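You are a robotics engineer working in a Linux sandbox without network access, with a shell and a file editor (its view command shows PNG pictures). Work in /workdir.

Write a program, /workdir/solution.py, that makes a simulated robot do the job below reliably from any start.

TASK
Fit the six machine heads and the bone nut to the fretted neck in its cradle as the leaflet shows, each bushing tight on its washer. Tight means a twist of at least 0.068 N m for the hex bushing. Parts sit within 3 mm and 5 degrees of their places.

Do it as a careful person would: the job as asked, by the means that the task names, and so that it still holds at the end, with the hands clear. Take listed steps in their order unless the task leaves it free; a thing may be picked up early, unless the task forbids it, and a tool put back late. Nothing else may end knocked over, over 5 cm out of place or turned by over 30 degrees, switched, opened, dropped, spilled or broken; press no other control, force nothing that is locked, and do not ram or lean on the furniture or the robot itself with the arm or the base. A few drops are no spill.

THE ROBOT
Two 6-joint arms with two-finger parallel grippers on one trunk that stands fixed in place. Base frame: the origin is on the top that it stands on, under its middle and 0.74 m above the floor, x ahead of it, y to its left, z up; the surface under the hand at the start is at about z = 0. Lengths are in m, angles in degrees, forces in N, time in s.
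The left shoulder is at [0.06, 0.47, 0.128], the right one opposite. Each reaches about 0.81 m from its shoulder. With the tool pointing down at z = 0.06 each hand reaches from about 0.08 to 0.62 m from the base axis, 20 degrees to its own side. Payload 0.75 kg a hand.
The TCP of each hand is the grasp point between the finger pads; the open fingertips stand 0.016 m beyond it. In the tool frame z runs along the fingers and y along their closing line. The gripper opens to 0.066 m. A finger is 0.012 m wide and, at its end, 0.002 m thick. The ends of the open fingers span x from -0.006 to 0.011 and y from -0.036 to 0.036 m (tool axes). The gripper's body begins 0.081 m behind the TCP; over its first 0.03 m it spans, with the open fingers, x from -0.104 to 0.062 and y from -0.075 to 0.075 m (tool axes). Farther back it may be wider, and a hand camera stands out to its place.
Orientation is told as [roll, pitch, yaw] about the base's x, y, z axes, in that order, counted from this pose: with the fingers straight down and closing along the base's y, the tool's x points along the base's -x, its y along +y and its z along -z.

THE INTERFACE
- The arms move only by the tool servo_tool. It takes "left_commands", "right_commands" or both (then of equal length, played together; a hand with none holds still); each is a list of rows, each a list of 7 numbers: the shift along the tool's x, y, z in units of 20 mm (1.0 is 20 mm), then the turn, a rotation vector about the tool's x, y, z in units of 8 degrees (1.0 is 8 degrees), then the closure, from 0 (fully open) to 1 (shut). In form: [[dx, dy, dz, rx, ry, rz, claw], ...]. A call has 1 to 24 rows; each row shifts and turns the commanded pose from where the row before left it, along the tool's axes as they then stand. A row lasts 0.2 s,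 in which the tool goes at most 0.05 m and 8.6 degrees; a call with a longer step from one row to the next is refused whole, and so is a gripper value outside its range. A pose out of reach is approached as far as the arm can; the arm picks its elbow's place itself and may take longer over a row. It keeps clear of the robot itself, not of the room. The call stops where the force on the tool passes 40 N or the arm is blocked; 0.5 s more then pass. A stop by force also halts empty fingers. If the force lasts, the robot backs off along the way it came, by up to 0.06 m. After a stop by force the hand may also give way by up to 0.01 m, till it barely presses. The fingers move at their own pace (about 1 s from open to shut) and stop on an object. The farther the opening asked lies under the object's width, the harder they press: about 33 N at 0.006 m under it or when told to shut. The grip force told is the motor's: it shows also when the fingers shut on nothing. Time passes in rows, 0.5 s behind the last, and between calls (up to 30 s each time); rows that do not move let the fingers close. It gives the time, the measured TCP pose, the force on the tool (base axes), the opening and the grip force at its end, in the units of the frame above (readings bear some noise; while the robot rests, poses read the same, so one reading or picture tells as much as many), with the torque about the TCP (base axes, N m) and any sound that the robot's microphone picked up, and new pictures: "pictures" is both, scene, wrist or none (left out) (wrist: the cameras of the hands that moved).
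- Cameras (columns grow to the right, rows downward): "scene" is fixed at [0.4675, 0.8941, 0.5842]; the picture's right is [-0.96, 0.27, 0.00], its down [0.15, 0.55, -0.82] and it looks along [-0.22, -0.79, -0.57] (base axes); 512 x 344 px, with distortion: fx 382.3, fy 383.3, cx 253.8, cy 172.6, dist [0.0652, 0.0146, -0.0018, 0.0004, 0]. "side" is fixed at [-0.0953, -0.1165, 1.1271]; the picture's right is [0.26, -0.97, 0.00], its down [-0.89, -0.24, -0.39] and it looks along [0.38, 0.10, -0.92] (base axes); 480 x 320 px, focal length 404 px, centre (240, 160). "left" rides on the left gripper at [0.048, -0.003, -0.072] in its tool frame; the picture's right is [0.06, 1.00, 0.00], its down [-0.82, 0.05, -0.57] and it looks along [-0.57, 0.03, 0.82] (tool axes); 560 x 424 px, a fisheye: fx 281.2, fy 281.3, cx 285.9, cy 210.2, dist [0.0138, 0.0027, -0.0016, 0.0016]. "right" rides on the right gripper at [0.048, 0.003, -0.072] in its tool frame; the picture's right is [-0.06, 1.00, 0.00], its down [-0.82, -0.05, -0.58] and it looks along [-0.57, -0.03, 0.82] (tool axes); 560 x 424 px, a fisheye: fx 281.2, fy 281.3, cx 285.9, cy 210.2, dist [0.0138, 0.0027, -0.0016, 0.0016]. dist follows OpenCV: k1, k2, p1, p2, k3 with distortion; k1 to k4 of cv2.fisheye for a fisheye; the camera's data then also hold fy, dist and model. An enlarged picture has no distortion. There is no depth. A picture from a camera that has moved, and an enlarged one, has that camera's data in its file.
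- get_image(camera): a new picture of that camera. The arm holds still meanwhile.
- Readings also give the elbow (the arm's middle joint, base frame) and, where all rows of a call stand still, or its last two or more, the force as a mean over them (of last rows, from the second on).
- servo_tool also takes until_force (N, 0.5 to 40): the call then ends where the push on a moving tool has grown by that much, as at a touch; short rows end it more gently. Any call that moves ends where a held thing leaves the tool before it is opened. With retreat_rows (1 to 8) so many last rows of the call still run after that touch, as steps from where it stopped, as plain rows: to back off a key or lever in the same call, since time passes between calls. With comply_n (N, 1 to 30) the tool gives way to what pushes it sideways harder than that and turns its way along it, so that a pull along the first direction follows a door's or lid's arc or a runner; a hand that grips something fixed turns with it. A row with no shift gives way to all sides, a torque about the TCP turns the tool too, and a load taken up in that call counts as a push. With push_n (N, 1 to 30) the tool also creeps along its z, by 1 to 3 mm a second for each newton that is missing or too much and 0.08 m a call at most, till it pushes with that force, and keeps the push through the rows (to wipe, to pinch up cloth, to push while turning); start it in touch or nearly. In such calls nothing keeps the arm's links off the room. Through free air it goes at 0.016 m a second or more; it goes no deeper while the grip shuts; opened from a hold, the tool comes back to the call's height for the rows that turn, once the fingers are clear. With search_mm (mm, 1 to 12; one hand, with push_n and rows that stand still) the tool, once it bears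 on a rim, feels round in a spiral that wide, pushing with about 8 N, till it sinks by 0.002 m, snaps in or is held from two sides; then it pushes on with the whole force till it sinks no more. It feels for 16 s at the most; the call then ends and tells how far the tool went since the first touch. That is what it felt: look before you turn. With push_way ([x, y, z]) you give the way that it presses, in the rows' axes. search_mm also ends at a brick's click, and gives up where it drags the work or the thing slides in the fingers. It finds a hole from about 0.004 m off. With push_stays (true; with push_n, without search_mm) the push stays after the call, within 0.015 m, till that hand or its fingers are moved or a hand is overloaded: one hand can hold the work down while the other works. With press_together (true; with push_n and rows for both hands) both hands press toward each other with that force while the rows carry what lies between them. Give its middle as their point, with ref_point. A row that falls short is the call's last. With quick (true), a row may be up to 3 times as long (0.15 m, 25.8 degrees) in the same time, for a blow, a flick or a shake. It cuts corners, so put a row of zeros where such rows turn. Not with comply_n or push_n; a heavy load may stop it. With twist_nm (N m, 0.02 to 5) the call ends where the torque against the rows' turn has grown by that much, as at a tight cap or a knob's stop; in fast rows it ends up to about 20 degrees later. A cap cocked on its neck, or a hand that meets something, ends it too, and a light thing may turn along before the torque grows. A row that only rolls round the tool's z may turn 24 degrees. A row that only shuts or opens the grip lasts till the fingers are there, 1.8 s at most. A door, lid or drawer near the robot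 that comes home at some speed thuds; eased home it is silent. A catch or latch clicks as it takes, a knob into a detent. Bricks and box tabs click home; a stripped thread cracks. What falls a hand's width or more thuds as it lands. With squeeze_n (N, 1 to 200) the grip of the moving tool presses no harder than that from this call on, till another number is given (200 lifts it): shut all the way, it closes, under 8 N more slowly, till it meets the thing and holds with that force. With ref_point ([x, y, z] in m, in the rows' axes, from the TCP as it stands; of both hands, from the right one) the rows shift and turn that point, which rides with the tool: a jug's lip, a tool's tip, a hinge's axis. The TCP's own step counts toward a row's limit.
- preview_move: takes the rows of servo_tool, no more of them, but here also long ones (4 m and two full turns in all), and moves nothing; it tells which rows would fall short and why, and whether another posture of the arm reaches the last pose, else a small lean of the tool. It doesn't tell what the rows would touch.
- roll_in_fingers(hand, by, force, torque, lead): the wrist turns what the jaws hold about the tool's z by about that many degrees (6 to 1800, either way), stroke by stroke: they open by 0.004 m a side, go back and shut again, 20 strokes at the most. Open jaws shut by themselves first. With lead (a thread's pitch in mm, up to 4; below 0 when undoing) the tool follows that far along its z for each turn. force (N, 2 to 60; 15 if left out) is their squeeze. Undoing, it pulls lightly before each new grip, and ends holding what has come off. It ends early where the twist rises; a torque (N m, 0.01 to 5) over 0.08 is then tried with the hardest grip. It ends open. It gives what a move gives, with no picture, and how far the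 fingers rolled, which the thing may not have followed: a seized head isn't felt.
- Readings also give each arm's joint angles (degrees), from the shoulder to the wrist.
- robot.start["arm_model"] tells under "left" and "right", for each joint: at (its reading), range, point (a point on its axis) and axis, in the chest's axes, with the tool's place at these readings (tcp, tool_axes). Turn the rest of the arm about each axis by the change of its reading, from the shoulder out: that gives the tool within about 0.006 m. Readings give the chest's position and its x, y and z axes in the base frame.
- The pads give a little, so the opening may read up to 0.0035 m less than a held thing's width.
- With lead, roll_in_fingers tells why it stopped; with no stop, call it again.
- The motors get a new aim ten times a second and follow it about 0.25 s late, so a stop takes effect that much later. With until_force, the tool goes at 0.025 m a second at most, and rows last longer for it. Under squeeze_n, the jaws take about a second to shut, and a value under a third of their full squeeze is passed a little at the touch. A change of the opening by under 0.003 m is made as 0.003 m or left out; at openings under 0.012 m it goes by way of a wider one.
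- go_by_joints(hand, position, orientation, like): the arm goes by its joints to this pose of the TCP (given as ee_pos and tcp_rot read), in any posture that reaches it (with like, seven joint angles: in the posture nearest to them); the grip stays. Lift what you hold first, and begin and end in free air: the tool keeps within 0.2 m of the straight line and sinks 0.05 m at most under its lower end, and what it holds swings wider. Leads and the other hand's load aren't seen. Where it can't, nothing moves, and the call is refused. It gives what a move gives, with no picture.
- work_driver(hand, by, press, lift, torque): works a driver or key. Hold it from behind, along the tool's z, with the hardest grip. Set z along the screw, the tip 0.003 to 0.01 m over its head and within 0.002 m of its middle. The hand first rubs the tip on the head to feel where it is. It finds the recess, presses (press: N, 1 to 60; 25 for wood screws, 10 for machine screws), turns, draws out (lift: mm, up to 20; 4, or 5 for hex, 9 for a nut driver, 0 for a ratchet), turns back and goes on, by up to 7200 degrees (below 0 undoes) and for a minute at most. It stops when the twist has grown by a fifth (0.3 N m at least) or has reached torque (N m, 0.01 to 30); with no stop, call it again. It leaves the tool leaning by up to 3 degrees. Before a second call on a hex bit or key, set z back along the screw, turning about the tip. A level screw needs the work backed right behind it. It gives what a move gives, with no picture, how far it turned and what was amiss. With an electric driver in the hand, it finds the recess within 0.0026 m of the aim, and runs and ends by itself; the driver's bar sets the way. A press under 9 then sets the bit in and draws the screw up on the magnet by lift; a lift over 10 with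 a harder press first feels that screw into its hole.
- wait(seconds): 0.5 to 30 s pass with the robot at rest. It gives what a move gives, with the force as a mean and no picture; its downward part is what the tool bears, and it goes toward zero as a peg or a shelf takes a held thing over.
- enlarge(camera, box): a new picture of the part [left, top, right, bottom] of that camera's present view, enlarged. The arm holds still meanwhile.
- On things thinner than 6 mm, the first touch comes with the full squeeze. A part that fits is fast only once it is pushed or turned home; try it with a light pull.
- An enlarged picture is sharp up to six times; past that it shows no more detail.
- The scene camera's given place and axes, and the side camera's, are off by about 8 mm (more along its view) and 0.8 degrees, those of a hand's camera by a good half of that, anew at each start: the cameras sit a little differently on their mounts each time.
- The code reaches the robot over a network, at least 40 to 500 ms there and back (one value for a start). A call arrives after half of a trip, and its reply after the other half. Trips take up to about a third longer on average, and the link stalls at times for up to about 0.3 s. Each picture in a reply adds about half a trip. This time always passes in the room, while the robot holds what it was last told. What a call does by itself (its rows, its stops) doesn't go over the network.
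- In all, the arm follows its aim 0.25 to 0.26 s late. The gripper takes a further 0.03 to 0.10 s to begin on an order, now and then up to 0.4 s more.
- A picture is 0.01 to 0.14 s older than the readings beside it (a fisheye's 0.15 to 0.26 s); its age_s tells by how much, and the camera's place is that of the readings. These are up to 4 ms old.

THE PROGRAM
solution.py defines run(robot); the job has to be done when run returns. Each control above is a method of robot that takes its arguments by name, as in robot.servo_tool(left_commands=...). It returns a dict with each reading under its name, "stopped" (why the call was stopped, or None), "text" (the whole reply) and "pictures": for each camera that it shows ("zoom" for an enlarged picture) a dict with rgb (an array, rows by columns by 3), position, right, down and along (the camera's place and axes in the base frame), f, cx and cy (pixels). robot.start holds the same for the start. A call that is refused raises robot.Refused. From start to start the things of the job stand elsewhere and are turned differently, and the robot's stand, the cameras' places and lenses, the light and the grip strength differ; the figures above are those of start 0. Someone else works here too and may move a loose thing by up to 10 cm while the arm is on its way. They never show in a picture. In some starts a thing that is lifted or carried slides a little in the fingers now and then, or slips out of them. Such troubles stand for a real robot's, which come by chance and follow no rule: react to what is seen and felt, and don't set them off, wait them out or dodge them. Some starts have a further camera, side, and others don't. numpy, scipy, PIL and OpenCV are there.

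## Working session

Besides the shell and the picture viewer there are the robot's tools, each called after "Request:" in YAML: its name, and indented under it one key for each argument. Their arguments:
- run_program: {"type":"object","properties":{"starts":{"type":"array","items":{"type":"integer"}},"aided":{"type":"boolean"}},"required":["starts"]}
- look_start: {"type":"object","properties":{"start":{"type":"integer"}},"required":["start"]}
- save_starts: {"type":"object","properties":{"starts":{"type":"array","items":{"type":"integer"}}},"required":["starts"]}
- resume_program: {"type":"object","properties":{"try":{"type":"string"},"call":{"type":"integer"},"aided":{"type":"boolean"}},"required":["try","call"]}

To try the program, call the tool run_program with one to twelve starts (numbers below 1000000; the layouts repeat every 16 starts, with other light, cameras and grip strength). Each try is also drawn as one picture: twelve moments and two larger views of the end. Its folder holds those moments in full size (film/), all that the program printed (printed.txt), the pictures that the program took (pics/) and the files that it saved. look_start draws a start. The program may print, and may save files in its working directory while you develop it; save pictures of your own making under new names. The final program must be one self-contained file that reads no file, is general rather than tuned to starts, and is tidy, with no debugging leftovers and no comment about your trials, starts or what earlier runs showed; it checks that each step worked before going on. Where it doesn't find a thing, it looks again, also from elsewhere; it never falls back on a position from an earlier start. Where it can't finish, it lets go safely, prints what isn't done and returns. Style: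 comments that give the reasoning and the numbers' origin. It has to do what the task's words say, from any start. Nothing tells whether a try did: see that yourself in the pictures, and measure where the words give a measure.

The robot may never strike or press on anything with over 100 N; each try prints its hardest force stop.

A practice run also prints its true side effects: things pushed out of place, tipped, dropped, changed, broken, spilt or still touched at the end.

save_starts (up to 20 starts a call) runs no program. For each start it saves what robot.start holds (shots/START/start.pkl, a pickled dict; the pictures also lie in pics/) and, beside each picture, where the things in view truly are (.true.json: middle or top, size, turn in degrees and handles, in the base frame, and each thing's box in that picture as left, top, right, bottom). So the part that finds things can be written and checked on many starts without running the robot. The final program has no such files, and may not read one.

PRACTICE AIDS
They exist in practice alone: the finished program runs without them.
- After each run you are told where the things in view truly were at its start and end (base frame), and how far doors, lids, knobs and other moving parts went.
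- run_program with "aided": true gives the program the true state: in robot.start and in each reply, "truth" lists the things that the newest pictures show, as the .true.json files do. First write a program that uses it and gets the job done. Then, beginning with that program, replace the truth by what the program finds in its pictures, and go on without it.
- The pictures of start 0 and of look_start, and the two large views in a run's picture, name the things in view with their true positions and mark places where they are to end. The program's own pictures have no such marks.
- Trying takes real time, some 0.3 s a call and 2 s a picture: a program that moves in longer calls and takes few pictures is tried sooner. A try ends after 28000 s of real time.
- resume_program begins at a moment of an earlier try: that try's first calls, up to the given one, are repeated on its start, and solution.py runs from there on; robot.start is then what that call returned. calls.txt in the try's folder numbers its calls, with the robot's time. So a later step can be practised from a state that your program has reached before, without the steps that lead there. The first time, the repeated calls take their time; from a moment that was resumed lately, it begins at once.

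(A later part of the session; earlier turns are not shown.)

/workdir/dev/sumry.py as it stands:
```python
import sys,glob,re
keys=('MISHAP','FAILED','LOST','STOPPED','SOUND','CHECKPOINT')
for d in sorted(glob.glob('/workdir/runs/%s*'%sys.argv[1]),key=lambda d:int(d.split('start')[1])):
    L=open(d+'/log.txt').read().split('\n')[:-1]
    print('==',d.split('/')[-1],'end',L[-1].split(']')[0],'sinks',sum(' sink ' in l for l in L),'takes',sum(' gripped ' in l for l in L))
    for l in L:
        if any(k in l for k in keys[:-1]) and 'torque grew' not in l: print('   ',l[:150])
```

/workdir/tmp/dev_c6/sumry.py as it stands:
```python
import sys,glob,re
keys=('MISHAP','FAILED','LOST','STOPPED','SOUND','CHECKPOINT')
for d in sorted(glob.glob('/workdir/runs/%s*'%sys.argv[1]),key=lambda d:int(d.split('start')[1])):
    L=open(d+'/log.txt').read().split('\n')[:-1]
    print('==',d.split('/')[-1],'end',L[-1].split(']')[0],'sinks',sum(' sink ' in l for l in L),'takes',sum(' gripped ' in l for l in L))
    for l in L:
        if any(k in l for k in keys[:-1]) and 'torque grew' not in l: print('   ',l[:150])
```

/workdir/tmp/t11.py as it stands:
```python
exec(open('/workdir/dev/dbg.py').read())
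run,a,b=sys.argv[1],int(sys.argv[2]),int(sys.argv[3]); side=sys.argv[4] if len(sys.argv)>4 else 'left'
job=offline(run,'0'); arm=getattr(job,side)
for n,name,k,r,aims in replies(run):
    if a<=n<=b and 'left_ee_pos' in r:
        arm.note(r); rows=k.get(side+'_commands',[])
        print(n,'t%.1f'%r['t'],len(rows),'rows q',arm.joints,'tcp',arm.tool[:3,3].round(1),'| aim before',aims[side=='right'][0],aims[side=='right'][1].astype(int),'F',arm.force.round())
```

Request:
run_program:
  starts: [32,33,37,39,40,41,42,43,44,45]

```text
start 32: the program ran to its end; ended at 642 s after 435 calls; force stops 0; side effects: none; picture: runs/028_start32/film.png
truly, at the start (base frame, m): fretted maple neck middle [0.416, -0.225, 0.014], turned -88.0 degrees; slotted bone nut middle [0.093, -0.011, 0.005], turned 179.0 degrees; machine head middle [0.267, 0.454, 0.02], turned -42.0 degrees; dished washer middle [0.447, 0.347, 0.018], turned -90.0 degrees; machine head middle [0.271, 0.231, 0.02], turned 109.0 degrees; dished washer middle [0.447, 0.313, 0.018], turned -90.0 degrees; machine head middle [0.375, 0.2, 0.02], turned 161.0 degrees; dished washer middle [0.447, 0.279, 0.018], turned -90.0 degrees; machine head middle [0.289, 0.293, 0.02], turned 32.0 degrees; dished washer middle [0.447, 0.245, 0.018], turned -90.0 degrees; machine head middle [0.628, 0.415, 0.02], turned 7.0 degrees; dished washer middle [0.447, 0.211, 0.018], turned -90.0 degrees; machine head middle [0.206, 0.298, 0.02], turned -131.0 degrees; dished washer middle [0.447, 0.177, 0.018], turned -90.0 degrees; hex bushing middle [0.612, 0.224, 0.005], turned -87.0 degrees; hex bushing middle [0.552, 0.237, 0.005], turned 71.0 degrees
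truly, at the end (base frame, m): fretted maple neck middle [0.298, -0.2, 0.047], turned -90.0 degrees; slotted bone nut middle [0.305, 0.276, 0.005], turned 120.0 degrees; machine head middle [0.33, 0.045, 0.042], turned -90.0 degrees; dished washer middle [0.447, 0.347, 0.018], turned -90.0 degrees; machine head middle [0.331, 0.005, 0.042], turned -90.0 degrees; dished washer middle [0.447, 0.313, 0.018], turned -90.0 degrees; machine head middle [0.264, 0.088, 0.042], turned 90.0 degrees; dished washer middle [0.447, 0.279, 0.018], turned -90.0 degrees; machine head middle [0.33, 0.085, 0.042], turned -90.0 degrees; machine head middle [0.265, 0.008, 0.042], turned 90.0 degrees; dished washer middle [0.447, 0.211, 0.018], turned -90.0 degrees; machine head middle [0.265, 0.048, 0.042], turned 90.0 degrees; dished washer middle [0.447, 0.177, 0.018], turned -90.0 degrees; hex bushing middle [0.612, 0.224, 0.005], turned -87.0 degrees; hex bushing middle [0.552, 0.237, 0.005], turned 71.0 degrees; hex bushing middle [0.643, 0.221, 0.005], turned 105.0 degrees

start 33: the program ran to its end; ended at 490 s after 350 calls; force stops 0; side effects: tn nut is still touched; picture: runs/028_start33/film.png
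truly, at the start (base frame, m): fretted maple neck middle [0.403, -0.222, 0.014], turned -90.0 degrees; slotted bone nut middle [0.125, 0.094, 0.005], turned -167.0 degrees; machine head middle [0.142, 0.223, 0.02], turned 67.0 degrees; dished washer middle [0.457, 0.355, 0.018], turned -90.0 degrees; machine head middle [0.489, 0.092, 0.02], turned 51.0 degrees; dished washer middle [0.457, 0.321, 0.018], turned -90.0 degrees; machine head middle [0.363, 0.271, 0.02], turned 170.0 degrees; dished washer middle [0.457, 0.287, 0.018], turned -90.0 degrees; machine head middle [0.588, 0.198, 0.02], turned 140.0 degrees; dished washer middle [0.457, 0.253, 0.018], turned -90.0 degrees; machine head middle [0.222, 0.335, 0.02], turned -15.0 degrees; dished washer middle [0.457, 0.219, 0.018], turned -90.0 degrees; machine head middle [0.59, 0.334, 0.02], turned -104.0 degrees; dished washer middle [0.457, 0.185, 0.018], turned -90.0 degrees; hex bushing middle [0.369, 0.421, 0.005], turned -93.0 degrees; hex bushing middle [0.338, 0.36, 0.005], turned 23.0 degrees
truly, at the end (base frame, m): fretted maple neck middle [0.298, -0.2, 0.047], turned -90.0 degrees; slotted bone nut middle [0.121, 0.094, 0.106], turned -168.0 degrees; machine head middle [0.33, 0.005, 0.042], turned -90.0 degrees; dished washer middle [0.457, 0.355, 0.018], turned -90.0 degrees; machine head middle [0.33, 0.085, 0.042], turned -90.0 degrees; dished washer middle [0.457, 0.321, 0.018], turned -90.0 degrees; machine head middle [0.264, 0.088, 0.042], turned 90.0 degrees; machine head middle [0.33, 0.045, 0.042], turned -90.0 degrees; machine head middle [0.264, 0.048, 0.042], turned 90.0 degrees; machine head middle [0.264, 0.008, 0.042], turned 90.0 degrees; dished washer middle [0.457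, 0.185, 0.018], turned -90.0 degrees; hex bushing middle [0.369, 0.421, 0.005], turned -93.0 degrees; hex bushing middle [0.338, 0.36, 0.005], turned 23.0 degrees; hex bushing middle [0.478, 0.045, 0.005], turned 35.0 degrees; hex bushing middle [0.321, 0.431, 0.005], turned 29.0 degrees; hex bushing middle [0.311, 0.246, 0.005], turned -131.0 degrees
The hands could not be parked: there is no free way for the left hand.

start 37: the program ran to its end; ended at 660 s after 487 calls; force stops 0; side effects: none; picture: runs/028_start37/film.png
truly, at the start (base frame, m): fretted maple neck middle [0.42, -0.253, 0.014], turned -92.0 degrees; slotted bone nut middle [0.476, 0.12, 0.005], turned -28.0 degrees; machine head middle [0.279, 0.281, 0.02], turned 42.0 degrees; dished washer middle [0.48, 0.372, 0.018], turned -88.0 degrees; machine head middle [0.354, 0.195, 0.02], turned 43.0 degrees; dished washer middle [0.481, 0.338, 0.018], turned -88.0 degrees; machine head middle [0.125, 0.24, 0.02], turned 95.0 degrees; dished washer middle [0.482, 0.304, 0.018], turned -88.0 degrees; machine head middle [0.3, 0.199, 0.02], turned 7.0 degrees; dished washer middle [0.483, 0.27, 0.018], turned -88.0 degrees; machine head middle [0.226, 0.2, 0.02], turned 113.0 degrees; dished washer middle [0.484, 0.236, 0.018], turned -88.0 degrees; machine head middle [0.372, 0.304, 0.02], turned -99.0 degrees; dished washer middle [0.485, 0.202, 0.018], turned -88.0 degrees; hex bushing middle [0.517, 0.089, 0.005], turned 54.0 degrees; hex bushing middle [0.441, 0.287, 0.005], turned 67.0 degrees
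truly, at the end (base frame, m): fretted maple neck middle [0.298, -0.2, 0.047], turned -90.0 degrees; slotted bone nut middle [0.326, 0.332, 0.005], turned -59.0 degrees; machine head middle [0.331, 0.085, 0.042], turned -90.0 degrees; dished washer middle [0.48, 0.372, 0.018], turned -88.0 degrees; machine head middle [0.331, 0.045, 0.042], turned -90.0 degrees; dished washer middle [0.481, 0.338, 0.018], turned -88.0 degrees; machine head middle [0.265, 0.008, 0.042], turned 90.0 degrees; dished washer middle [0.482, 0.304, 0.018], turned -88.0 degrees; machine head middle [0.265, 0.088, 0.042], turned 90.0 degrees; dished washer middle [0.483, 0.27, 0.018], turned -88.0 degrees; machine head middle [0.331, 0.005, 0.042], turned -90.0 degrees; dished washer middle [0.484, 0.236, 0.018], turned -88.0 degrees; machine head middle [0.265, 0.048, 0.042], turned 90.0 degrees; dished washer middle [0.485, 0.202, 0.018], turned -88.0 degrees; hex bushing middle [0.517, 0.089, 0.005], turned 54.0 degrees; hex bushing middle [0.441, 0.287, 0.005], turned 67.0 degrees

start 39: the program ran to its end; ended at 667 s after 510 calls; force stops 0; side effects: none; picture: runs/028_start39/film.png
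truly, at the start (base frame, m): fretted maple neck middle [0.432, -0.206, 0.014], turned -90.0 degrees; slotted bone nut middle [0.544, 0.131, 0.005], turned 18.0 degrees; machine head middle [0.209, 0.386, 0.02], turned 180.0 degrees; dished washer middle [0.457, 0.355, 0.018], turned -90.0 degrees; machine head middle [0.541, 0.432, 0.02], turned 57.0 degrees; dished washer middle [0.457, 0.321, 0.018], turned -90.0 degrees; machine head middle [0.424, 0.444, 0.02], turned -100.0 degrees; dished washer middle [0.457, 0.287, 0.018], turned -90.0 degrees; machine head middle [0.351, 0.283, 0.02], turned -50.0 degrees; dished washer middle [0.457, 0.253, 0.018], turned -90.0 degrees; machine head middle [0.158, 0.246, 0.02], turned 17.0 degrees; dished washer middle [0.457, 0.219, 0.018], turned -90.0 degrees; machine head middle [0.33, 0.214, 0.02], turned -125.0 degrees; dished washer middle [0.457, 0.185, 0.018], turned -90.0 degrees; hex bushing middle [0.584, 0.289, 0.005], turned 32.0 degrees; hex bushing middle [0.105, 0.31, 0.005], turned -111.0 degrees
truly, at the end (base frame, m): fretted maple neck middle [0.298, -0.199, 0.047], turned -90.0 degrees; slotted bone nut middle [0.328, 0.328, 0.005], turned -61.0 degrees; machine head middle [0.33, 0.005, 0.042], turned -90.0 degrees; dished washer middle [0.457, 0.355, 0.018], turned -90.0 degrees; machine head middle [0.264, 0.008, 0.042], turned 90.0 degrees; dished washer middle [0.457, 0.321, 0.018], turned -90.0 degrees; machine head middle [0.33, 0.045, 0.042], turned -90.0 degrees; machine head middle [0.264, 0.088, 0.042], turned 90.0 degrees; machine head middle [0.264, 0.048, 0.042], turned 90.0 degrees; dished washer middle [0.457, 0.219, 0.018], turned -90.0 degrees; machine head middle [0.33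, 0.085, 0.042], turned -90.0 degrees; dished washer middle [0.457, 0.185, 0.018], turned -90.0 degrees; hex bushing middle [0.584, 0.289, 0.005], turned 32.0 degrees; hex bushing middle [0.105, 0.31, 0.005], turned -111.0 degrees; hex bushing middle [0.504, 0.065, 0.005], turned -63.0 degrees; hex bushing middle [0.657, 0.132, 0.005], turned 28.0 degrees

start 40: the program crashed; ended at 587 s after 351 calls; force stops 0; side effects: none; picture: runs/028_start40/film.png
truly, at the start (base frame, m): fretted maple neck middle [0.41, -0.144, 0.014], turned -91.0 degrees; slotted bone nut middle [0.506, 0.047, 0.005], turned -102.0 degrees; machine head middle [0.374, 0.557, 0.02], turned 63.0 degrees; dished washer middle [0.457, 0.455, 0.018], turned -90.0 degrees; machine head middle [0.32, 0.285, 0.02], turned 98.0 degrees; dished washer middle [0.457, 0.421, 0.018], turned -90.0 degrees; machine head middle [0.451, 0.568, 0.02], turned -84.0 degrees; dished washer middle [0.457, 0.387, 0.018], turned -90.0 degrees; machine head middle [0.323, 0.391, 0.02], turned -13.0 degrees; dished washer middle [0.457, 0.353, 0.018], turned -90.0 degrees; machine head middle [0.174, 0.527, 0.02], turned -179.0 degrees; dished washer middle [0.457, 0.319, 0.018], turned -90.0 degrees; machine head middle [0.242, 0.292, 0.02], turned -15.0 degrees; hex bushing middle [0.573, 0.386, 0.005], turned -92.0 degrees; hex bushing middle [0.554, 0.526, 0.005], turned 46.0 degrees; hex bushing middle [0.487, 0.208, 0.005], turned 12.0 degrees
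truly, at the end (base frame, m): fretted maple neck middle [0.41, -0.144, 0.014], turned -91.0 degrees; slotted bone nut middle [0.506, 0.047, 0.005], turned -102.0 degrees; machine head middle [0.33, 0.106, 0.042], turned -90.0 degrees; dished washer middle [0.457, 0.455, 0.018], turned -90.0 degrees; machine head middle [0.32, 0.285, 0.02], turned 98.0 degrees; dished washer middle [0.457, 0.421, 0.018], turned -90.0 degrees; machine head middle [0.264, 0.109, 0.042], turned 90.0 degrees; dished washer middle [0.457, 0.387, 0.018], turned -90.0 degrees; machine head middle [0.323, 0.391, 0.02], turned -13.0 degrees; dished washer middle [0.457, 0.353, 0.018], turned -90.0 degrees; machine head middle [0.174, 0.527, 0.02], turned -179.0 degrees; dished washer middle [0.457, 0.319, 0.018], turned -90.0 degrees; machine head middle [0.264, 0.149, 0.042], turned 89.0 degrees; dished washer middle [0.457, 0.285, 0.018], turned -90.0 degrees; hex bushing middle [0.573, 0.386, 0.005], turned -92.0 degrees; hex bushing middle [0.554, 0.526, 0.005], turned 46.0 degrees
Traceback (most recent call last):
  File "solution.py", line 2000, in run
    job.attempt(step)
    ~~~~~~~~~~~^^^^^^
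  File "solution.py", line 1835, in attempt
    raise Failed(reason)
<run_path>.Failed: a move was stopped: refused: row 1 steps farther than a row can; nothing moved

start 41: the program ran to its end; ended at 650 s after 484 calls; force stops 2, the hardest at 40 N; side effects: tn nut is still touched; picture: runs/028_start41/film.png
truly, at the start (base frame, m): fretted maple neck middle [0.42, -0.292, 0.014], turned -92.0 degrees; slotted bone nut middle [0.423, 0.101, 0.005], turned 2.0 degrees; machine head middle [0.233, 0.376, 0.02], turned -1.0 degrees; dished washer middle [0.463, 0.358, 0.018], turned -90.0 degrees; machine head middle [0.314, 0.268, 0.02], turned 123.0 degrees; dished washer middle [0.462, 0.324, 0.018], turned -90.0 degrees; machine head middle [0.255, 0.267, 0.02], turned -5.0 degrees; dished washer middle [0.462, 0.29, 0.018], turned -90.0 degrees; machine head middle [0.476, 0.421, 0.02], turned 105.0 degrees; dished washer middle [0.462, 0.256, 0.018], turned -90.0 degrees; machine head middle [0.348, 0.202, 0.02], turned -42.0 degrees; dished washer middle [0.462, 0.222, 0.018], turned -90.0 degrees; machine head middle [0.339, 0.343, 0.02], turned -34.0 degrees; hex bushing middle [0.688, 0.28, 0.005], turned 126.0 degrees; hex bushing middle [0.557, 0.243, 0.005], turned 75.0 degrees; hex bushing middle [0.521, 0.466, 0.005], turned -102.0 degrees
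truly, at the end (base frame, m): fretted maple neck middle [0.297, -0.199, 0.047], turned -90.0 degrees; slotted bone nut middle [0.342, -0.039, 0.142], turned 69.0 degrees; machine head middle [0.331, 0.045, 0.042], turned -90.0 degrees; dished washer middle [0.463, 0.358, 0.018], turned -90.0 degrees; machine head middle [0.264, 0.088, 0.042], turned 90.0 degrees; dished washer middle [0.462, 0.324, 0.018], turned -90.0 degrees; machine head middle [0.264, 0.008, 0.042], turned 90.0 degrees; dished washer middle [0.462, 0.29, 0.018], turned -90.0 degrees; machine head middle [0.33, 0.005, 0.042], turned -90.0 degrees; dished washer middle [0.462, 0.256, 0.018], turned -90.0 degrees; machine head middle [0.331, 0.085, 0.042], turned -90.0 degrees; dished washer middle [0.462, 0.222, 0.018], turned -90.0 degrees; machine head middle [0.265, 0.048, 0.042], turned 90.0 degrees; dished washer middle [0.462, 0.188, 0.018], turned -90.0 degrees; hex bushing middle [0.688, 0.28, 0.005], turned 126.0 degrees; hex bushing middle [0.557, 0.243, 0.005], turned 75.0 degrees
The hands could not be parked: a move was stopped: refused: row 1 steps farther than a row can; nothing moved.

start 42: the program ran to its end; ended at 817 s after 605 calls; force stops 1, the hardest at 40 N; side effects: none; picture: runs/028_start42/film.png
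truly, at the start (base frame, m): fretted maple neck middle [0.413, -0.172, 0.014], turned -90.0 degrees; slotted bone nut middle [0.481, 0.099, 0.005], turned 9.0 degrees; machine head middle [0.382, 0.274, 0.02], turned -160.0 degrees; dished washer middle [0.453, 0.392, 0.018], turned -96.0 degrees; machine head middle [0.384, 0.388, 0.02], turned -175.0 degrees; machine head middle [0.289, 0.353, 0.02], turned 115.0 degrees; dished washer middle [0.446, 0.325, 0.018], turned -96.0 degrees; machine head middle [0.314, 0.414, 0.02], turned 88.0 degrees; dished washer middle [0.442, 0.291, 0.018], turned -96.0 degrees; machine head middle [0.59, 0.473, 0.02], turned -166.0 degrees; dished washer middle [0.439, 0.257, 0.018], turned -96.0 degrees; machine head middle [0.673, 0.245, 0.02], turned 29.0 degrees; dished washer middle [0.436, 0.223, 0.018], turned -96.0 degrees; hex bushing middle [0.482, 0.474, 0.005], turned -19.0 degrees; hex bushing middle [0.342, 0.327, 0.005], turned 151.0 degrees; hex bushing middle [0.334, 0.294, 0.005], turned 29.0 degrees
truly, at the end (base frame, m): fretted maple neck middle [0.298, -0.148, 0.047], turned -90.0 degrees; slotted bone nut middle [0.229, 0.256, 0.005], turned -91.0 degrees; machine head middle [0.33, 0.136, 0.042], turned -90.0 degrees; dished washer middle [0.453, 0.392, 0.018], turned -96.0 degrees; machine head middle [0.33, 0.096, 0.042], turned -90.0 degrees; dished washer middle [0.449, 0.359, 0.018], turned -96.0 degrees; machine head middle [0.264, 0.139, 0.042], turned 91.0 degrees; dished washer middle [0.446, 0.325, 0.018], turned -96.0 degrees; machine head middle [0.264, 0.099, 0.042], turned 91.0 degrees; dished washer middle [0.442, 0.291, 0.018], turned -96.0 degrees; machine head middle [0.264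, 0.059, 0.042], turned 91.0 degrees; dished washer middle [0.439, 0.257, 0.018], turned -96.0 degrees; machine head middle [0.33, 0.056, 0.042], turned -90.0 degrees; dished washer middle [0.436, 0.223, 0.018], turned -96.0 degrees; hex bushing middle [0.482, 0.474, 0.005], turned -19.0 degrees; hex bushing middle [0.342, 0.327, 0.005], turned 151.0 degrees

start 43: the program ran to its end; ended at 705 s after 496 calls; force stops 0; side effects: none; picture: runs/028_start43/film.png
truly, at the start (base frame, m): fretted maple neck middle [0.424, -0.229, 0.014], turned -91.0 degrees; slotted bone nut middle [0.492, -0.109, 0.005], turned -160.0 degrees; machine head middle [0.293, 0.189, 0.02], turned -93.0 degrees; dished washer middle [0.426, 0.312, 0.018], turned -82.0 degrees; machine head middle [0.58, 0.422, 0.02], turned 153.0 degrees; dished washer middle [0.431, 0.278, 0.018], turned -82.0 degrees; machine head middle [0.139, 0.13, 0.02], turned 143.0 degrees; dished washer middle [0.436, 0.245, 0.018], turned -82.0 degrees; machine head middle [0.296, 0.297, 0.02], turned 72.0 degrees; dished washer middle [0.441, 0.211, 0.018], turned -82.0 degrees; machine head middle [0.352, 0.363, 0.02], turned 42.0 degrees; dished washer middle [0.446, 0.177, 0.018], turned -82.0 degrees; machine head middle [0.116, 0.253, 0.02], turned -116.0 degrees; hex bushing middle [0.5, 0.085, 0.005], turned 30.0 degrees; hex bushing middle [0.375, 0.422, 0.005], turned 130.0 degrees; hex bushing middle [0.506, -0.038, 0.005], turned 108.0 degrees
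truly, at the end (base frame, m): fretted maple neck middle [0.29, -0.184, 0.047], turned -90.0 degrees; slotted bone nut middle [0.435, 0.091, 0.003], turned 123.0 degrees; machine head middle [0.322, 0.1, 0.042], turned -90.0 degrees; dished washer middle [0.426, 0.312, 0.018], turned -82.0 degrees; machine head middle [0.256, 0.023, 0.042], turned 90.0 degrees; dished washer middle [0.431, 0.278, 0.018], turned -82.0 degrees; machine head middle [0.256, 0.063, 0.042], turned 90.0 degrees; dished washer middle [0.436, 0.245, 0.018], turned -82.0 degrees; machine head middle [0.256, 0.103, 0.042], turned 90.0 degrees; dished washer middle [0.441, 0.211, 0.018], turned -82.0 degrees; machine head middle [0.322, 0.061, 0.042], turned -89.0 degrees; dished washer middle [0.446, 0.177, 0.018], turned -82.0 degrees; machine head middle [0.322, 0.021, 0.042], turned -90.0 degrees; dished washer middle [0.45, 0.144, 0.018], turned -82.0 degrees; hex bushing middle [0.5, 0.085, 0.005], turned 30.0 degrees; hex bushing middle [0.375, 0.422, 0.005], turned 130.0 degrees
The hands could not be parked: the nut slipped from the fingers.

start 44: the program ran to its end; ended at 718 s after 451 calls; force stops 1, the hardest at 42 N; side effects: none; picture: runs/028_start44/film.png
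truly, at the start (base frame, m): fretted maple neck middle [0.414, -0.2, 0.014], turned -90.0 degrees; slotted bone nut middle [0.648, 0.346, 0.005], turned 70.0 degrees; machine head middle [0.169, 0.092, 0.02], turned 68.0 degrees; dished washer middle [0.457, 0.355, 0.018], turned -90.0 degrees; machine head middle [0.344, 0.314, 0.02], turned -3.0 degrees; dished washer middle [0.457, 0.321, 0.018], turned -90.0 degrees; machine head middle [0.125, 0.353, 0.02], turned 57.0 degrees; dished washer middle [0.457, 0.287, 0.018], turned -90.0 degrees; machine head middle [0.692, 0.249, 0.02], turned -84.0 degrees; dished washer middle [0.457, 0.253, 0.018], turned -90.0 degrees; machine head middle [0.172, 0.177, 0.02], turned -138.0 degrees; dished washer middle [0.457, 0.219, 0.018], turned -90.0 degrees; machine head middle [0.24, 0.264, 0.02], turned 170.0 degrees; dished washer middle [0.457, 0.185, 0.018], turned -90.0 degrees; hex bushing middle [0.347, 0.419, 0.005], turned 166.0 degrees; hex bushing middle [0.384, 0.26, 0.005], turned -50.0 degrees
truly, at the end (base frame, m): fretted maple neck middle [0.3, -0.204, 0.047], turned -90.0 degrees; slotted bone nut middle [0.331, 0.33, 0.005], turned 90.0 degrees; machine head middle [0.266, 0.084, 0.042], turned 90.0 degrees; dished washer middle [0.457, 0.355, 0.018], turned -90.0 degrees; machine head middle [0.332, 0.081, 0.042], turned -90.0 degrees; dished washer middle [0.457, 0.321, 0.018], turned -90.0 degrees; machine head middle [0.332, 0.001, 0.042], turned -90.0 degrees; dished washer middle [0.457, 0.287, 0.018], turned -90.0 degrees; machine head middle [0.266, 0.004, 0.042], turned 90.0 degrees; dished washer middle [0.457, 0.253, 0.018], turned -90.0 degrees; machine head middle [0.332, 0.041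, 0.042], turned -90.0 degrees; machine head middle [0.266, 0.044, 0.042], turned 90.0 degrees; dished washer middle [0.457, 0.185, 0.018], turned -90.0 degrees; hex bushing middle [0.347, 0.419, 0.005], turned 166.0 degrees; hex bushing middle [0.384, 0.26, 0.005], turned -50.0 degrees; hex bushing middle [0.329, 0.192, 0.005], turned 77.0 degrees

start 45: the program ran to its end; ended at 779 s after 580 calls; force stops 0; side effects: none; picture: runs/028_start45/film.png
truly, at the start (base frame, m): fretted maple neck middle [0.433, -0.301, 0.014], turned -90.0 degrees; slotted bone nut middle [0.395, 0.068, 0.005], turned -81.0 degrees; machine head middle [0.171, 0.339, 0.02], turned -167.0 degrees; dished washer middle [0.457, 0.355, 0.018], turned -90.0 degrees; machine head middle [0.6, 0.324, 0.02], turned -179.0 degrees; dished washer middle [0.457, 0.321, 0.018], turned -90.0 degrees; machine head middle [0.285, 0.403, 0.02], turned -9.0 degrees; dished washer middle [0.457, 0.287, 0.018], turned -90.0 degrees; machine head middle [0.373, 0.435, 0.02], turned 65.0 degrees; dished washer middle [0.457, 0.253, 0.018], turned -90.0 degrees; machine head middle [0.473, 0.101, 0.02], turned -48.0 degrees; dished washer middle [0.457, 0.219, 0.018], turned -90.0 degrees; machine head middle [0.356, 0.213, 0.02], turned -168.0 degrees; dished washer middle [0.457, 0.185, 0.018], turned -90.0 degrees; hex bushing middle [0.27, 0.181, 0.005], turned 138.0 degrees; hex bushing middle [0.389, 0.145, 0.005], turned 95.0 degrees
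truly, at the end (base frame, m): fretted maple neck middle [0.3, -0.203, 0.047], turned -90.0 degrees; slotted bone nut middle [0.274, 0.327, 0.005], turned 90.0 degrees; machine head middle [0.332, 0.001, 0.042], turned -90.0 degrees; dished washer middle [0.457, 0.355, 0.018], turned -90.0 degrees; machine head middle [0.266, 0.004, 0.042], turned 90.0 degrees; dished washer middle [0.457, 0.321, 0.018], turned -90.0 degrees; machine head middle [0.332, 0.041, 0.042], turned -90.0 degrees; dished washer middle [0.457, 0.287, 0.018], turned -90.0 degrees; machine head middle [0.266, 0.044, 0.042], turned 90.0 degrees; dished washer middle [0.457, 0.253, 0.018], turned -90.0 degrees; machine head middle [0.332, 0.081, 0.042], turned -90.0 degrees; dished washer middle [0.457, 0.219, 0.018], turned -90.0 degrees; machine head middle [0.266, 0.084, 0.042], turned 90.0 degrees; dished washer middle [0.457, 0.185, 0.018], turned -90.0 degrees; hex bushing middle [0.27, 0.181, 0.005], turned 138.0 degrees; hex bushing middle [0.389, 0.145, 0.005], turned 96.0 degrees
```

```bash
cd /workdir; python3 dev/sumry.py 028 | cut -c1-170 | uniq -c -f2 | head -120
```

```text
      1 == 028_start32 end [431 634 sinks 12 takes 8
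      2     [318 483] STOPPED servo_tool stopped in row 4 (left hand): it sank and bears again, or is held from two sides; the commanded pose is now the measured 
      1 == 028_start33 end [350 490 sinks 7 takes 8
      1     [113 188] MISHAP a machine head is no longer where it was
      8     [347 485] MISHAP there is no free way for the left hand
      1 == 028_start37 end [483 651 sinks 14 takes 9
      1     [202 286] MISHAP a machine head is no longer where it was
      1 == 028_start39 end [506 658 sinks 14 takes 10
      1 == 028_start40 end [350 585 sinks 3 takes 3
      8     [315 548] MISHAP a move was stopped: refused: row 1 steps farther than a row can; nothing moved
      1 == 028_start41 end [480 646 sinks 12 takes 9
      1     [447 608] STOPPED servo_tool stopped in row 24 (left hand): the force on the tool passed its limit at 40 N (the readings are from after the stop); the
      1     [447 608] MISHAP a move was stopped: stopped in row 24 (left hand): the force on the tool passed its limit at 40 N (the readings are from after the st
      1     [461 628] STOPPED servo_tool stopped in row 3 (left hand): the force on the tool passed its limit at 40 N (the readings are from after the stop); the 
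      1     [461 628] MISHAP a move was stopped: stopped in row 3 (left hand): the force on the tool passed its limit at 40 N (the readings are from after the sto
      1     [480 646] MISHAP a move was stopped: refused: row 1 steps farther than a row can; nothing moved
      1 == 028_start42 end [600 806 sinks 21 takes 9
      1     [150 240] STOPPED servo_tool stopped in row 1 (left hand): the force on the tool passed its limit at 40 N (the readings are from after the stop); the 
      1     [150 240] MISHAP a move was stopped: stopped in row 1 (left hand): the force on the tool passed its limit at 40 N (the readings are from after the sto
      1     [268 373] MISHAP a machine head does not go into its place
      1 == 028_start43 end [496 705 sinks 11 takes 10
      1     [306 430] STOPPED servo_tool stopped in row 5 (right hand): the held thing left the tool; the commanded pose is now the measured one
      1     [306 430] MISHAP the neck slipped from the fingers
      1     [308 432] LOST neck [432.31  17.72  73.33] #97
      1     [312 441] MISHAP the neck has been moved
      1     [474 672] STOPPED servo_tool stopped in row 4 (left hand): it sank and bears again, or is held from two sides; the commanded pose is now the measured 
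      1     [486 683] MISHAP a move was stopped: refused: row 1 steps farther than a row can; nothing moved
      2     [488 685] MISHAP the neck is not where it was
      1     [495 705] STOPPED servo_tool stopped in row 11 (left hand): the held thing left the tool; the commanded pose is now the measured one
      1     [496 705] LOST nut [390.26 207.97 100.98] #141
      1 == 028_start44 end [447 711 sinks 10 takes 9
      1     [175 308] MISHAP a machine head is no longer where it was
      1     [337 546] STOPPED servo_tool stopped in row 4 (left hand): it sank and bears again, or is held from two sides; the commanded pose is now the measured 
      1     [421 672] MISHAP the neck is not where it was
      1     [425 677] STOPPED servo_tool stopped in row 4 (left hand): the force on the tool passed its limit at 42 N (the readings are from after the stop); the 
      1     [425 677] MISHAP a move was stopped: stopped in row 4 (left hand): the force on the tool passed its limit at 42 N (the readings are from after the sto
      1 == 028_start45 end [575 769 sinks 14 takes 13
```

```bash
cd /workdir; for k in B C D E; do grep -h "TRIAL $k" runs/028*/log.txt | cut -d']' -f2- | cut -c7-190; done; grep -h TEXT runs/028*/log.txt | cut -c1-420 | head -8
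```

```text
 B left first 0 end [ 4.   -3.57  0.44] seen [-3.83  1.    1.03] [-10.5   -1.49  -0.  ] slid 12.47 [ 2.7 -3.2  3.9] took 12.30
 B left first 0 end [ 0.39 -0.76  1.7 ] seen [-0.44  0.49  1.79] [0.03 0.55 0.17] slid 1.54 [-0.3 -0.4  1.2] took 15.30
 B left first 0 end [ 1.92  0.18 -0.27] seen [ 0.89 -0.45  3.7 ] [ 3.67 -4.32 -0.19] slid 6.06 [-4.4  1.9  9.9] took 18.00
 B left first 0 end [ 4.21 -0.2  -0.45] seen [ 4.37 -0.15  0.72] [-1.74 -1.27 -0.08] slid 0.50 [ 1.5 -6.8 16.4] took 17.70
 B left first 0 end [ 2.32  0.87 -1.3 ] seen [ 2.84 -1.42 -0.5 ] [ -1.49 -13.36  -0.22] slid 14.65 [ 3.7 -4.  15.9] took 17.80
 B left first 0 end [ 0.41  0.19 -0.12] seen [1.64 0.06 1.91] [-4.01 -2.71  0.31] slid 3.06 [ 1.7 -3.7  4.9] took 17.60
 B left first 0 end [1.89 1.04 0.95] seen [2.04 1.1  1.4 ] [-1.76 -1.92 -0.51] slid 1.39 [-4.7  2.2  9.9] took 17.20
 B left first 0 end [2.92 0.05 0.71] seen [2.79 0.19 0.91] [-2.8  -1.75  0.01] slid 0.75 [ 0.4 -6.4 14.9] took 18.20
 B left first 0 end [ 0.42 -1.55  4.48] seen [-0.29  1.4   4.6 ] [2.66 0.53 0.4 ] slid 1.49 [ 2.2 -2.7 10. ] took 18.10
 B left first 0 end [-1.49 -0.74 -0.28] seen [ 1.51  0.58 -0.27] [ 0.4  -0.4  -0.47] slid 1.02 [ 1.3 -4.1 12.9] took 17.60
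 B right first 0 end [-0.41  0.72  0.42] seen [-1.19  0.45  1.31] [1.37 2.32 0.33] slid 4.03 [-0.5 -0.6 11.2] took 18.00
 B left first 0 end [-2.45 -1.82 -1.01] seen [-2.01 -1.5   0.4 ] [ 0.57 -1.03 -0.13] slid 1.69 [  5.8 -12.7   7.1] took 15.50
 B left first 0 end [-1.78  0.56  0.6 ] seen [-0.14  0.73  5.81] [ 1.26  5.1  -0.92] slid 6.66 [-0.3  1.9  0.7] took 6.70
 B left first 0 end [-0.69 -1.4  -0.39] seen [-0.36  1.15  1.51] [2.2  2.72 0.63] slid 1.42 [-3.1 10.4  9.2] took 18.50
 B left first 0 end [ 2.31 -1.57  0.1 ] seen [ 3.75 -0.84  2.88] [ 2.52 -3.49  0.55] slid 4.50 [ 3.2 -6.3 16.4] took 17.60
 B left first 0 end [ 3.7  -0.25  0.65] seen [-2.08 -0.47  2.52] [-2.71 -2.25 -0.62] slid 5.08 [-3.3  3.7 14.5] took 17.50
 C left first 0.73 end [-0.02 -1.54  3.06] seen [-0.06  0.62  3.35] [-1.23  0.71 -0.  ] slid 1.12 [-8.3 19.5 12.1] took 6.20
 C left first 0.98 end [ 0.32 -1.58  2.51] seen [-0.38  0.72  2.84] [-1.17  0.09 -0.02] slid 1.21 [-8.3 19.4 11. ] took 6.10
 C left first 3.10 end [ 0.25 -0.43  0.95] seen [-0.06 -0.33  1.25] [-7.82 -0.37  0.26] slid 2.44 [  5.1 -12.   10.6] took 3.30
 C left first -1.13 end [-0.49 -1.7   1.15] seen [-0.19 -1.37  2.43] [-3.93 -1.73 -0.07] slid 0.55 [-3.1  8.2  6. ] took 3.90
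 C left first 3.54 end [ 0.12 -1.24  0.51] seen [ 0.61 -0.71  1.93] [-4.12 -2.03  0.36] slid 1.50 [  4.1 -12.1   4.6] took 1.70
 C left first 3.21 end [-0.49 -0.76  0.84] seen [1.12 0.29 1.68] [ 4.66 -1.2   0.29] slid 2.75 [ 0.  -0.1 11.4] took 5.00
 C left first 4.39 end [ 0.5   0.08 -0.34] seen [1.01 0.49 1.74] [ 7.33 -1.92 -0.2 ] slid 5.80 [ 1.8 -4.9  4.6] took 0.90
 C left first 1.50 end [-1.45 -2.41  2.51] seen [1.33 1.54 2.53] [ 4.32 -0.86 -0.28] slid 4.40 [-4.6  9.7 12.9] took 5.00
 C left first 1.73 end [ 0.72 -1.48  2.29] seen [-1.    1.04  2.07] [ 0.12  0.54 -0.27] slid 0.87 [-7.2 17.   9.1] took 6.20
 C left first 2.57 end [-1.55 -0.41  1.48] seen [1.4  0.03 1.34] [-0.07  0.25 -0.3 ] slid 0.36 [-1.4  0.2  8.5] took 5.30
 C right first -0.89 end [-0.36  1.27  1.15] seen [-0.24  0.76  1.1 ] [-0.94  1.45 -0.4 ] slid 1.49 [ -5.1 -12.9  10.6] took 6.00
 C left first 0.25 end [ 1.03 -3.19 -0.66] seen [-1.4   2.85  1.55] [4.6  1.31 0.45] slid 1.26 [-4.6 10.7  9.8] took 5.40
 C left first -0.89 end [ 1.02 -0.32  4.76] seen [1.06 0.65 5.28] [-5.52 -2.32  1.15] slid 0.26 [-3.9  6.7  9.4] took 4.50
 C left first 4.74 end [ 1.02 -0.92 -0.69] seen [ 1.64 -1.08  0.93] [-7.83 -1.48  0.79] slid 1.86 [  4.2 -10.5   5.4] took 2.70
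 D left first 1.79 end [ 0.79 -2.32  1.15] seen [-0.78  1.82  1.36] [-1.37 -0.34 -0.01] slid 1.36 [-7.8 18.8 11.6] took 6.10
 D left first 0.08 end [-0.19 -2.    1.46] seen [0.16 1.55 1.58] [-1.14  0.72 -0.13] slid 1.47 [-8.3 18.4 11.8] took 5.20
 D left first 3.83 end [ 0.41 -0.48  0.22] seen [ 0.68 -0.47  0.65] [ 0.52 -0.85  0.08] slid 0.75 [ 2.7 -6.8  3.3] took 2.40
 D left first 4.34 end [ 0.16 -1.08 -0.29] seen [ 0.5  -0.98  0.26] [ 0.97 -1.68  0.11] slid 1.62 [-1.3  3.2  1.3] took 3.40
 D left first 4.17 end [-1.5  -0.2  -0.12] seen [-0.1  -0.78  1.95] [-4.79 -2.86  0.28] slid 5.76 [-4.2 10.9 -0.3] took 3.40
 D left first -0.44 end [ 0.45 -1.33  0.6 ] seen [0.8  0.58 2.22] [-5.83 -2.66  0.  ] slid 6.24 [-7.2 17.9  5.2] took 4.60
 D left first 2.75 end [-0.91 -0.57  1.3 ] seen [1.09 0.49 1.35] [-0.46 -1.65 -0.06] slid 1.44 [-5.2 11.8  4.9] took 4.80
 D left first -0.02 end [-0.14 -1.28 -0.09] seen [0.73 1.42 0.66] [ 0.17 -0.73 -0.14] slid 1.18 [-8.  16.3  9.3] took 5.90
 D left first 3.67 end [-0.65 -0.84  0.38] seen [0.63 0.76 0.4 ] [-0.54  0.58 -0.27] slid 0.52 [-1.   0.8  5.4] took 3.00
 D right first 2.48 end [0.27 1.53 1.45] seen [-0.07  1.09  1.83] [-3.35  1.31 -0.28] slid 2.98 [ -6.  -11.1   9.8] took 6.80
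 D left first 3.39 end [ 0.1  -0.47  0.66] seen [0.17 0.72 0.28] [ 0.95 -0.61  0.02] slid 0.95 [ 2.6 -4.5  2.3] took 2.10
 D left first 2.03 end [ 0.5  -2.6   2.02] seen [ 0.58 -2.66  2.21] [ 0.02 -0.33 -0.29] slid 0.17 [-9.2 17.  10.4] took 7.70
 D left first 2.33 end [ 0.55 -2.97  0.72] seen [ 0.51 -2.97  0.58] [ 0.32 -1.31  0.13] slid 1.52 [-8.2 18.5  9.7] took 6.50
 E left first 1.74 end [ 0.43 -0.8   2.39] seen [-0.48  0.15  2.53] [-1.35  0.28 -0.16] slid 1.04 [-7.1 16.1  7.1] took 6.40
 E left first 2.10 end [ 0.68 -0.13  1.66] seen [-0.62  0.51  1.61] [ 3.96 -0.17 -0.05] slid 4.72 [-9.4 20.5 10.1] took 7.10
 E left first 4.03 end [ 0.4  -0.26  0.02] seen [ 0.07 -0.1   0.19] [-6.35 -0.38  0.28] slid 2.45 [  3.5 -10.2  10.2] took 3.30
 E left first -0.96 end [-0.19 -2.22  1.43] seen [-0.08 -1.84  2.43] [-3.62 -1.09 -0.14] slid 0.57 [-3.6  7.8  5.5] took 4.00
 E left first 3.71 end [-1.05 -0.98  0.34] seen [1.13 0.86 0.46] [7.91 1.06 0.24] slid 2.35 [  4.5 -10.1   6.8] took 2.40
 E left first 4.76 end [-0.29  0.53 -0.71] seen [0.09 0.5  0.28] [-6.35 -1.57  0.29] slid 0.98 [  3.6 -10.    7.4] took 1.70
 E left first -0.63 end [-0.68 -1.22  4.97] seen [0.44 0.34 4.55] [ 4.31 -0.36  0.01] slid 2.24 [-2.4  5.3  1.4] took 4.00
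 E left first 0.77 end [ 0.24 -0.91  2.81] seen [0.03 0.35 3.15] [ 4.78  0.04 -0.25] slid 1.86 [-3.3  9.3  6.3] took 5.10
 E left first 3.08 end [ 1.01 -0.16  0.97] seen [-0.19  0.07  2.12] [-0.88 -1.38  0.26] slid 1.48 [ 0.8 -1.7  5.8] took 5.70
 E left first 2.55 end [ 0.72 -0.21  1.5 ] seen [-0.48 -0.04  1.84] [-0.31 -0.36 -0.22] slid 0.33 [-4.8 11.8  5.8] took 5.40
 E left first 3.73 end [0.55 0.17 0.32] seen [0.82 0.21 1.04] [-6.97 -2.19  0.22] slid 1.21 [ 3.7 -6.6  3.1] took 2.80
 E left first 4.30 end [-0.27 -0.41 -0.25] seen [-0.13  0.39  0.58] [5.28 2.09 0.58] slid 0.56 [ 1.9 -5.2  8.5] took 1.10
 E left first 2.15 end [ 1.18 -0.77  2.  ] seen [ 0.45 -0.42  2.67] [-4.79  2.05  0.38] slid 4.14 [-3.1  8.9  5.7] took 7.50
 E left first 2.46 end [-0.33 -0.87  1.61] seen [ 0.14 -0.07  2.34] [-4.31 -3.27  0.63] slid 2.16 [-5.8 13.6  9.7] took 5.70
 E left first 3.26 end [0.39 0.01 0.79] seen [0.19 0.07 0.83] [-8.14 -1.81  0.49] slid 1.50 [ 3.9 -9.4  5.8] took 3.50
[318 483] TEXT ['t: 483.3', "left joints allow a turn about the tool's z of: [310.0, -30.0]", 'the left tool went since the first touch: [0.0025, -0.0009, -0.0025]']
[379 570] TEXT ['t: 569.6', "left joints allow a turn about the tool's z of: [300.0, -40.0]", 'the left tool went since the first touch: [-0.0008, 0.0025, -0.0018]']
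[364 507] TEXT ['t: 506.8', "left joints allow a turn about the tool's z of: [230.0, -110.0]", 'the left tool went since the first touch: [0.0017, 0.0016, -0.0009]']
[435 598] TEXT ['t: 597.6', "left joints allow a turn about the tool's z of: [50.0, -290.0]", 'the left tool went since the first touch: [0.0035, 0.0007, -0.0006]']
[366 477] TEXT ['t: 477.1', "left joints allow a turn about the tool's z of: [240.0, -100.0]", 'the left tool went since the first touch: [0.0008, 0.0018, -0.0005]']
[428 567] TEXT ['t: 567.4', "left joints allow a turn about the tool's z of: [60.0, -280.0]", 'the left tool went since the first touch: [-0.0004, 0.001, 0.0001]']
[354 480] TEXT ['t: 479.7', "left joints allow a turn about the tool's z of: [50.0, -290.0]", 'the left tool went since the first touch: [0.0015, 0.0021, -0.001]']
[427 578] TEXT ['t: 577.8', "left joints allow a turn about the tool's z of: [60.0, -290.0]", 'the left tool went since the first touch: [0.0028, 0.0016, -0.0004]']
```

```bash
cd /workdir; grep -n "" runs/028_start40/log.txt | awk -F: '$1>=1' | awk '/CHECKPOINT 3/{f=1} f' | head -16 | cut -c1-250; python3 tmp/t11.py 028_start40 306 318 | cut -c1-230; echo; grep -B8 -A3 "refused" runs/028_start41/log.txt | cut -c1-250 | head -24;  grep -B8 -A3 "refused" runs/028_start43/log.txt | cut -c1-250 | head -24
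```

```text
176:[285 493] CHECKPOINT 3
177:[287 500] lookout #136
178:[289 503] lookout #137
179:[291 507] lookout #138
180:[292 507] spot white [169.15 542.62   6.  ] machine head 0.57 94 [174.09 529.37  29.3 ] -0.72 #139
181:[294 511] lookout #140
182:[296 514] lookout #141
183:[298 518] lookout #142
184:[300 521] lookout #143
185:[301 521] spot white [377.36 -49.57   6.  ] machine head 0.30 16 [409.47 -49.15  10.97] 0.00 #144
186:[303 526] lookout #145
187:[304 526] spot white [170.4  543.17   6.  ] machine head 0.52 138 [173.92 509.28  11.41] -0.22 #146
188:[306 532] lookout #147
189:[307 532] spot white [336.39 233.16  20.  ] machine head 0.40 110 [345.86 198.98  27.75] -0.30 #148
190:[309 540] lookout #149
191:[310 540] spot white [144.69 538.28   6.  ] machine head 0.45 98 [163.46 509.71  10.12] -0.00 #150
308 t539.5 19 rows q [-33.38   0.08  89.5  -13.19  93.   -63.  ] tcp [330.3 248.8 230.9] | aim before [-62.39   9.24  81.4    3.05  99.93  29.24] [ 1 -1  1 -1 -1  1] F [ 7. -4.  3.]
312 t547.3 17 rows q [ 32.21 -56.01 159.35  -3.04  58.04  31.28] tcp [175.2 542.5  82.9] | aim before [-33.23  -0.67  89.93 -13.43  92.71 -62.88] [ 1  1  1  1 -1  1] F [ 0. -1.  4.]
314 t548.5 5 rows q [ 32.25 -54.89 159.5   -3.04  57.7   31.29] tcp [174.7 542.3  79.7] | aim before [ 32.36 -55.51 159.78  -2.8   57.75  31.4 ] [ 1  1 -1  1 -1  1] F [-2. -1.  4.]
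316 t550.2 4 rows q [ 32.91 -56.58 155.54  -3.32  63.9   32.3 ] tcp [172.7 541.9 101.7] | aim before [ 32.25 -54.89 159.5   -3.04  57.7   31.29] [ 0 -1 -1  0  1  0] F [ 1.  2. -4.]
317 t552.6 8 rows q [ 34.66 -56.28 159.94  -3.8   57.08  33.75] tcp [173.8 545.9  80.9] | aim before [ 32.56 -57.16 155.11  -3.06  64.19  31.98] [ 1  1  1  1 -1  0] F [-2. -0.  4.]

[464 630] see 0.91 261 moved [-0.17 -0.07 -1.25] [ 0.84 -0.03  0.45] #137
[465 630] see 0.92 195 moved [-0.17 -0.04  0.29] [ 0.15 -0.21 -0.13] #138
[465 630] in hand True [-2.67  0.23 -1.03] [ 0.48 -8.52  0.08]
[469 636] descend [-2.  -0.1  6.2] [-0.4 -0.8  1.2] -> [ 0.   -0.78  1.73] 0.54
[473 639] sink 4.05 [ 0.3 -0.7  6.2  0. ] [-0.6 -0.8  3.8  0.6] [-0.6 -0.8  3.7  3.5] [-0.4 -0.9  3.3  6.1]
[475 641] see 0.92 192 moved [ 0.56 -0.1  -0.27] [-0.07  1.91 -0.28] #139
[475 641] in hand True [-2.96  0.17 -1.16] [  0.09 -10.32  -0.2 ]
[475 641] TRIAL E left first 0.77 end [ 0.24 -0.91  2.81] seen [0.03 0.35 3.15] [ 4.78  0.04 -0.25] slid 1.86 [-3.3  9.3  6.3] took 5.10
[480 646] MISHAP a move was stopped: refused: row 1 steps farther than a row can; nothing moved
[474 672] STOPPED servo_tool stopped in row 4 (left hand): it sank and bears again, or is held from two sides; the commanded pose is now the measured one
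[474 672] TEXT ['t: 671.5', "left joints allow a turn about the tool's z of: [50.0, -290.0]", 'the left tool went since the first touch: [-0.0024, -0.0004, -0.005]']
[475 672] see 0.87 159 moved [ -1.76  -0.48 -10.35] [ 1.39 -0.59 -0.02] #136
[475 672] in hand True [ 0.31 -0.36 -0.24] [-2.29  1.25  0.19]
[475 672] TRIAL B left first 0 end [-2.45 -1.82 -1.01] seen [-2.01 -1.5   0.4 ] [ 0.57 -1.03 -0.13] slid 1.69 [  5.8 -12.7   7.1] took 15.50
[478 675] see 0.94 221 moved [ 0.42 -0.6  -0.5 ] [ 0.27  0.38 -0.11] #137
[479 675] see 0.96 207 moved [-0.36  0.02 -0.76] [-0.2   0.96 -0.17] #138
[479 675] in hand True [ 0.77 -0.28  0.51] [-2.08  2.19 -0.06]
[486 683] MISHAP a move was stopped: refused: row 1 steps farther than a row can; nothing moved
[488 685] see 0.52 215 moved [-3.56 -1.01  2.54] [-0.34  0.74  0.09] #139
[488 685] MISHAP the neck is not where it was
[493 699] see 0.60 168 moved [-5.57  2.78  2.3 ] [0.49 0.   0.09] #140
```

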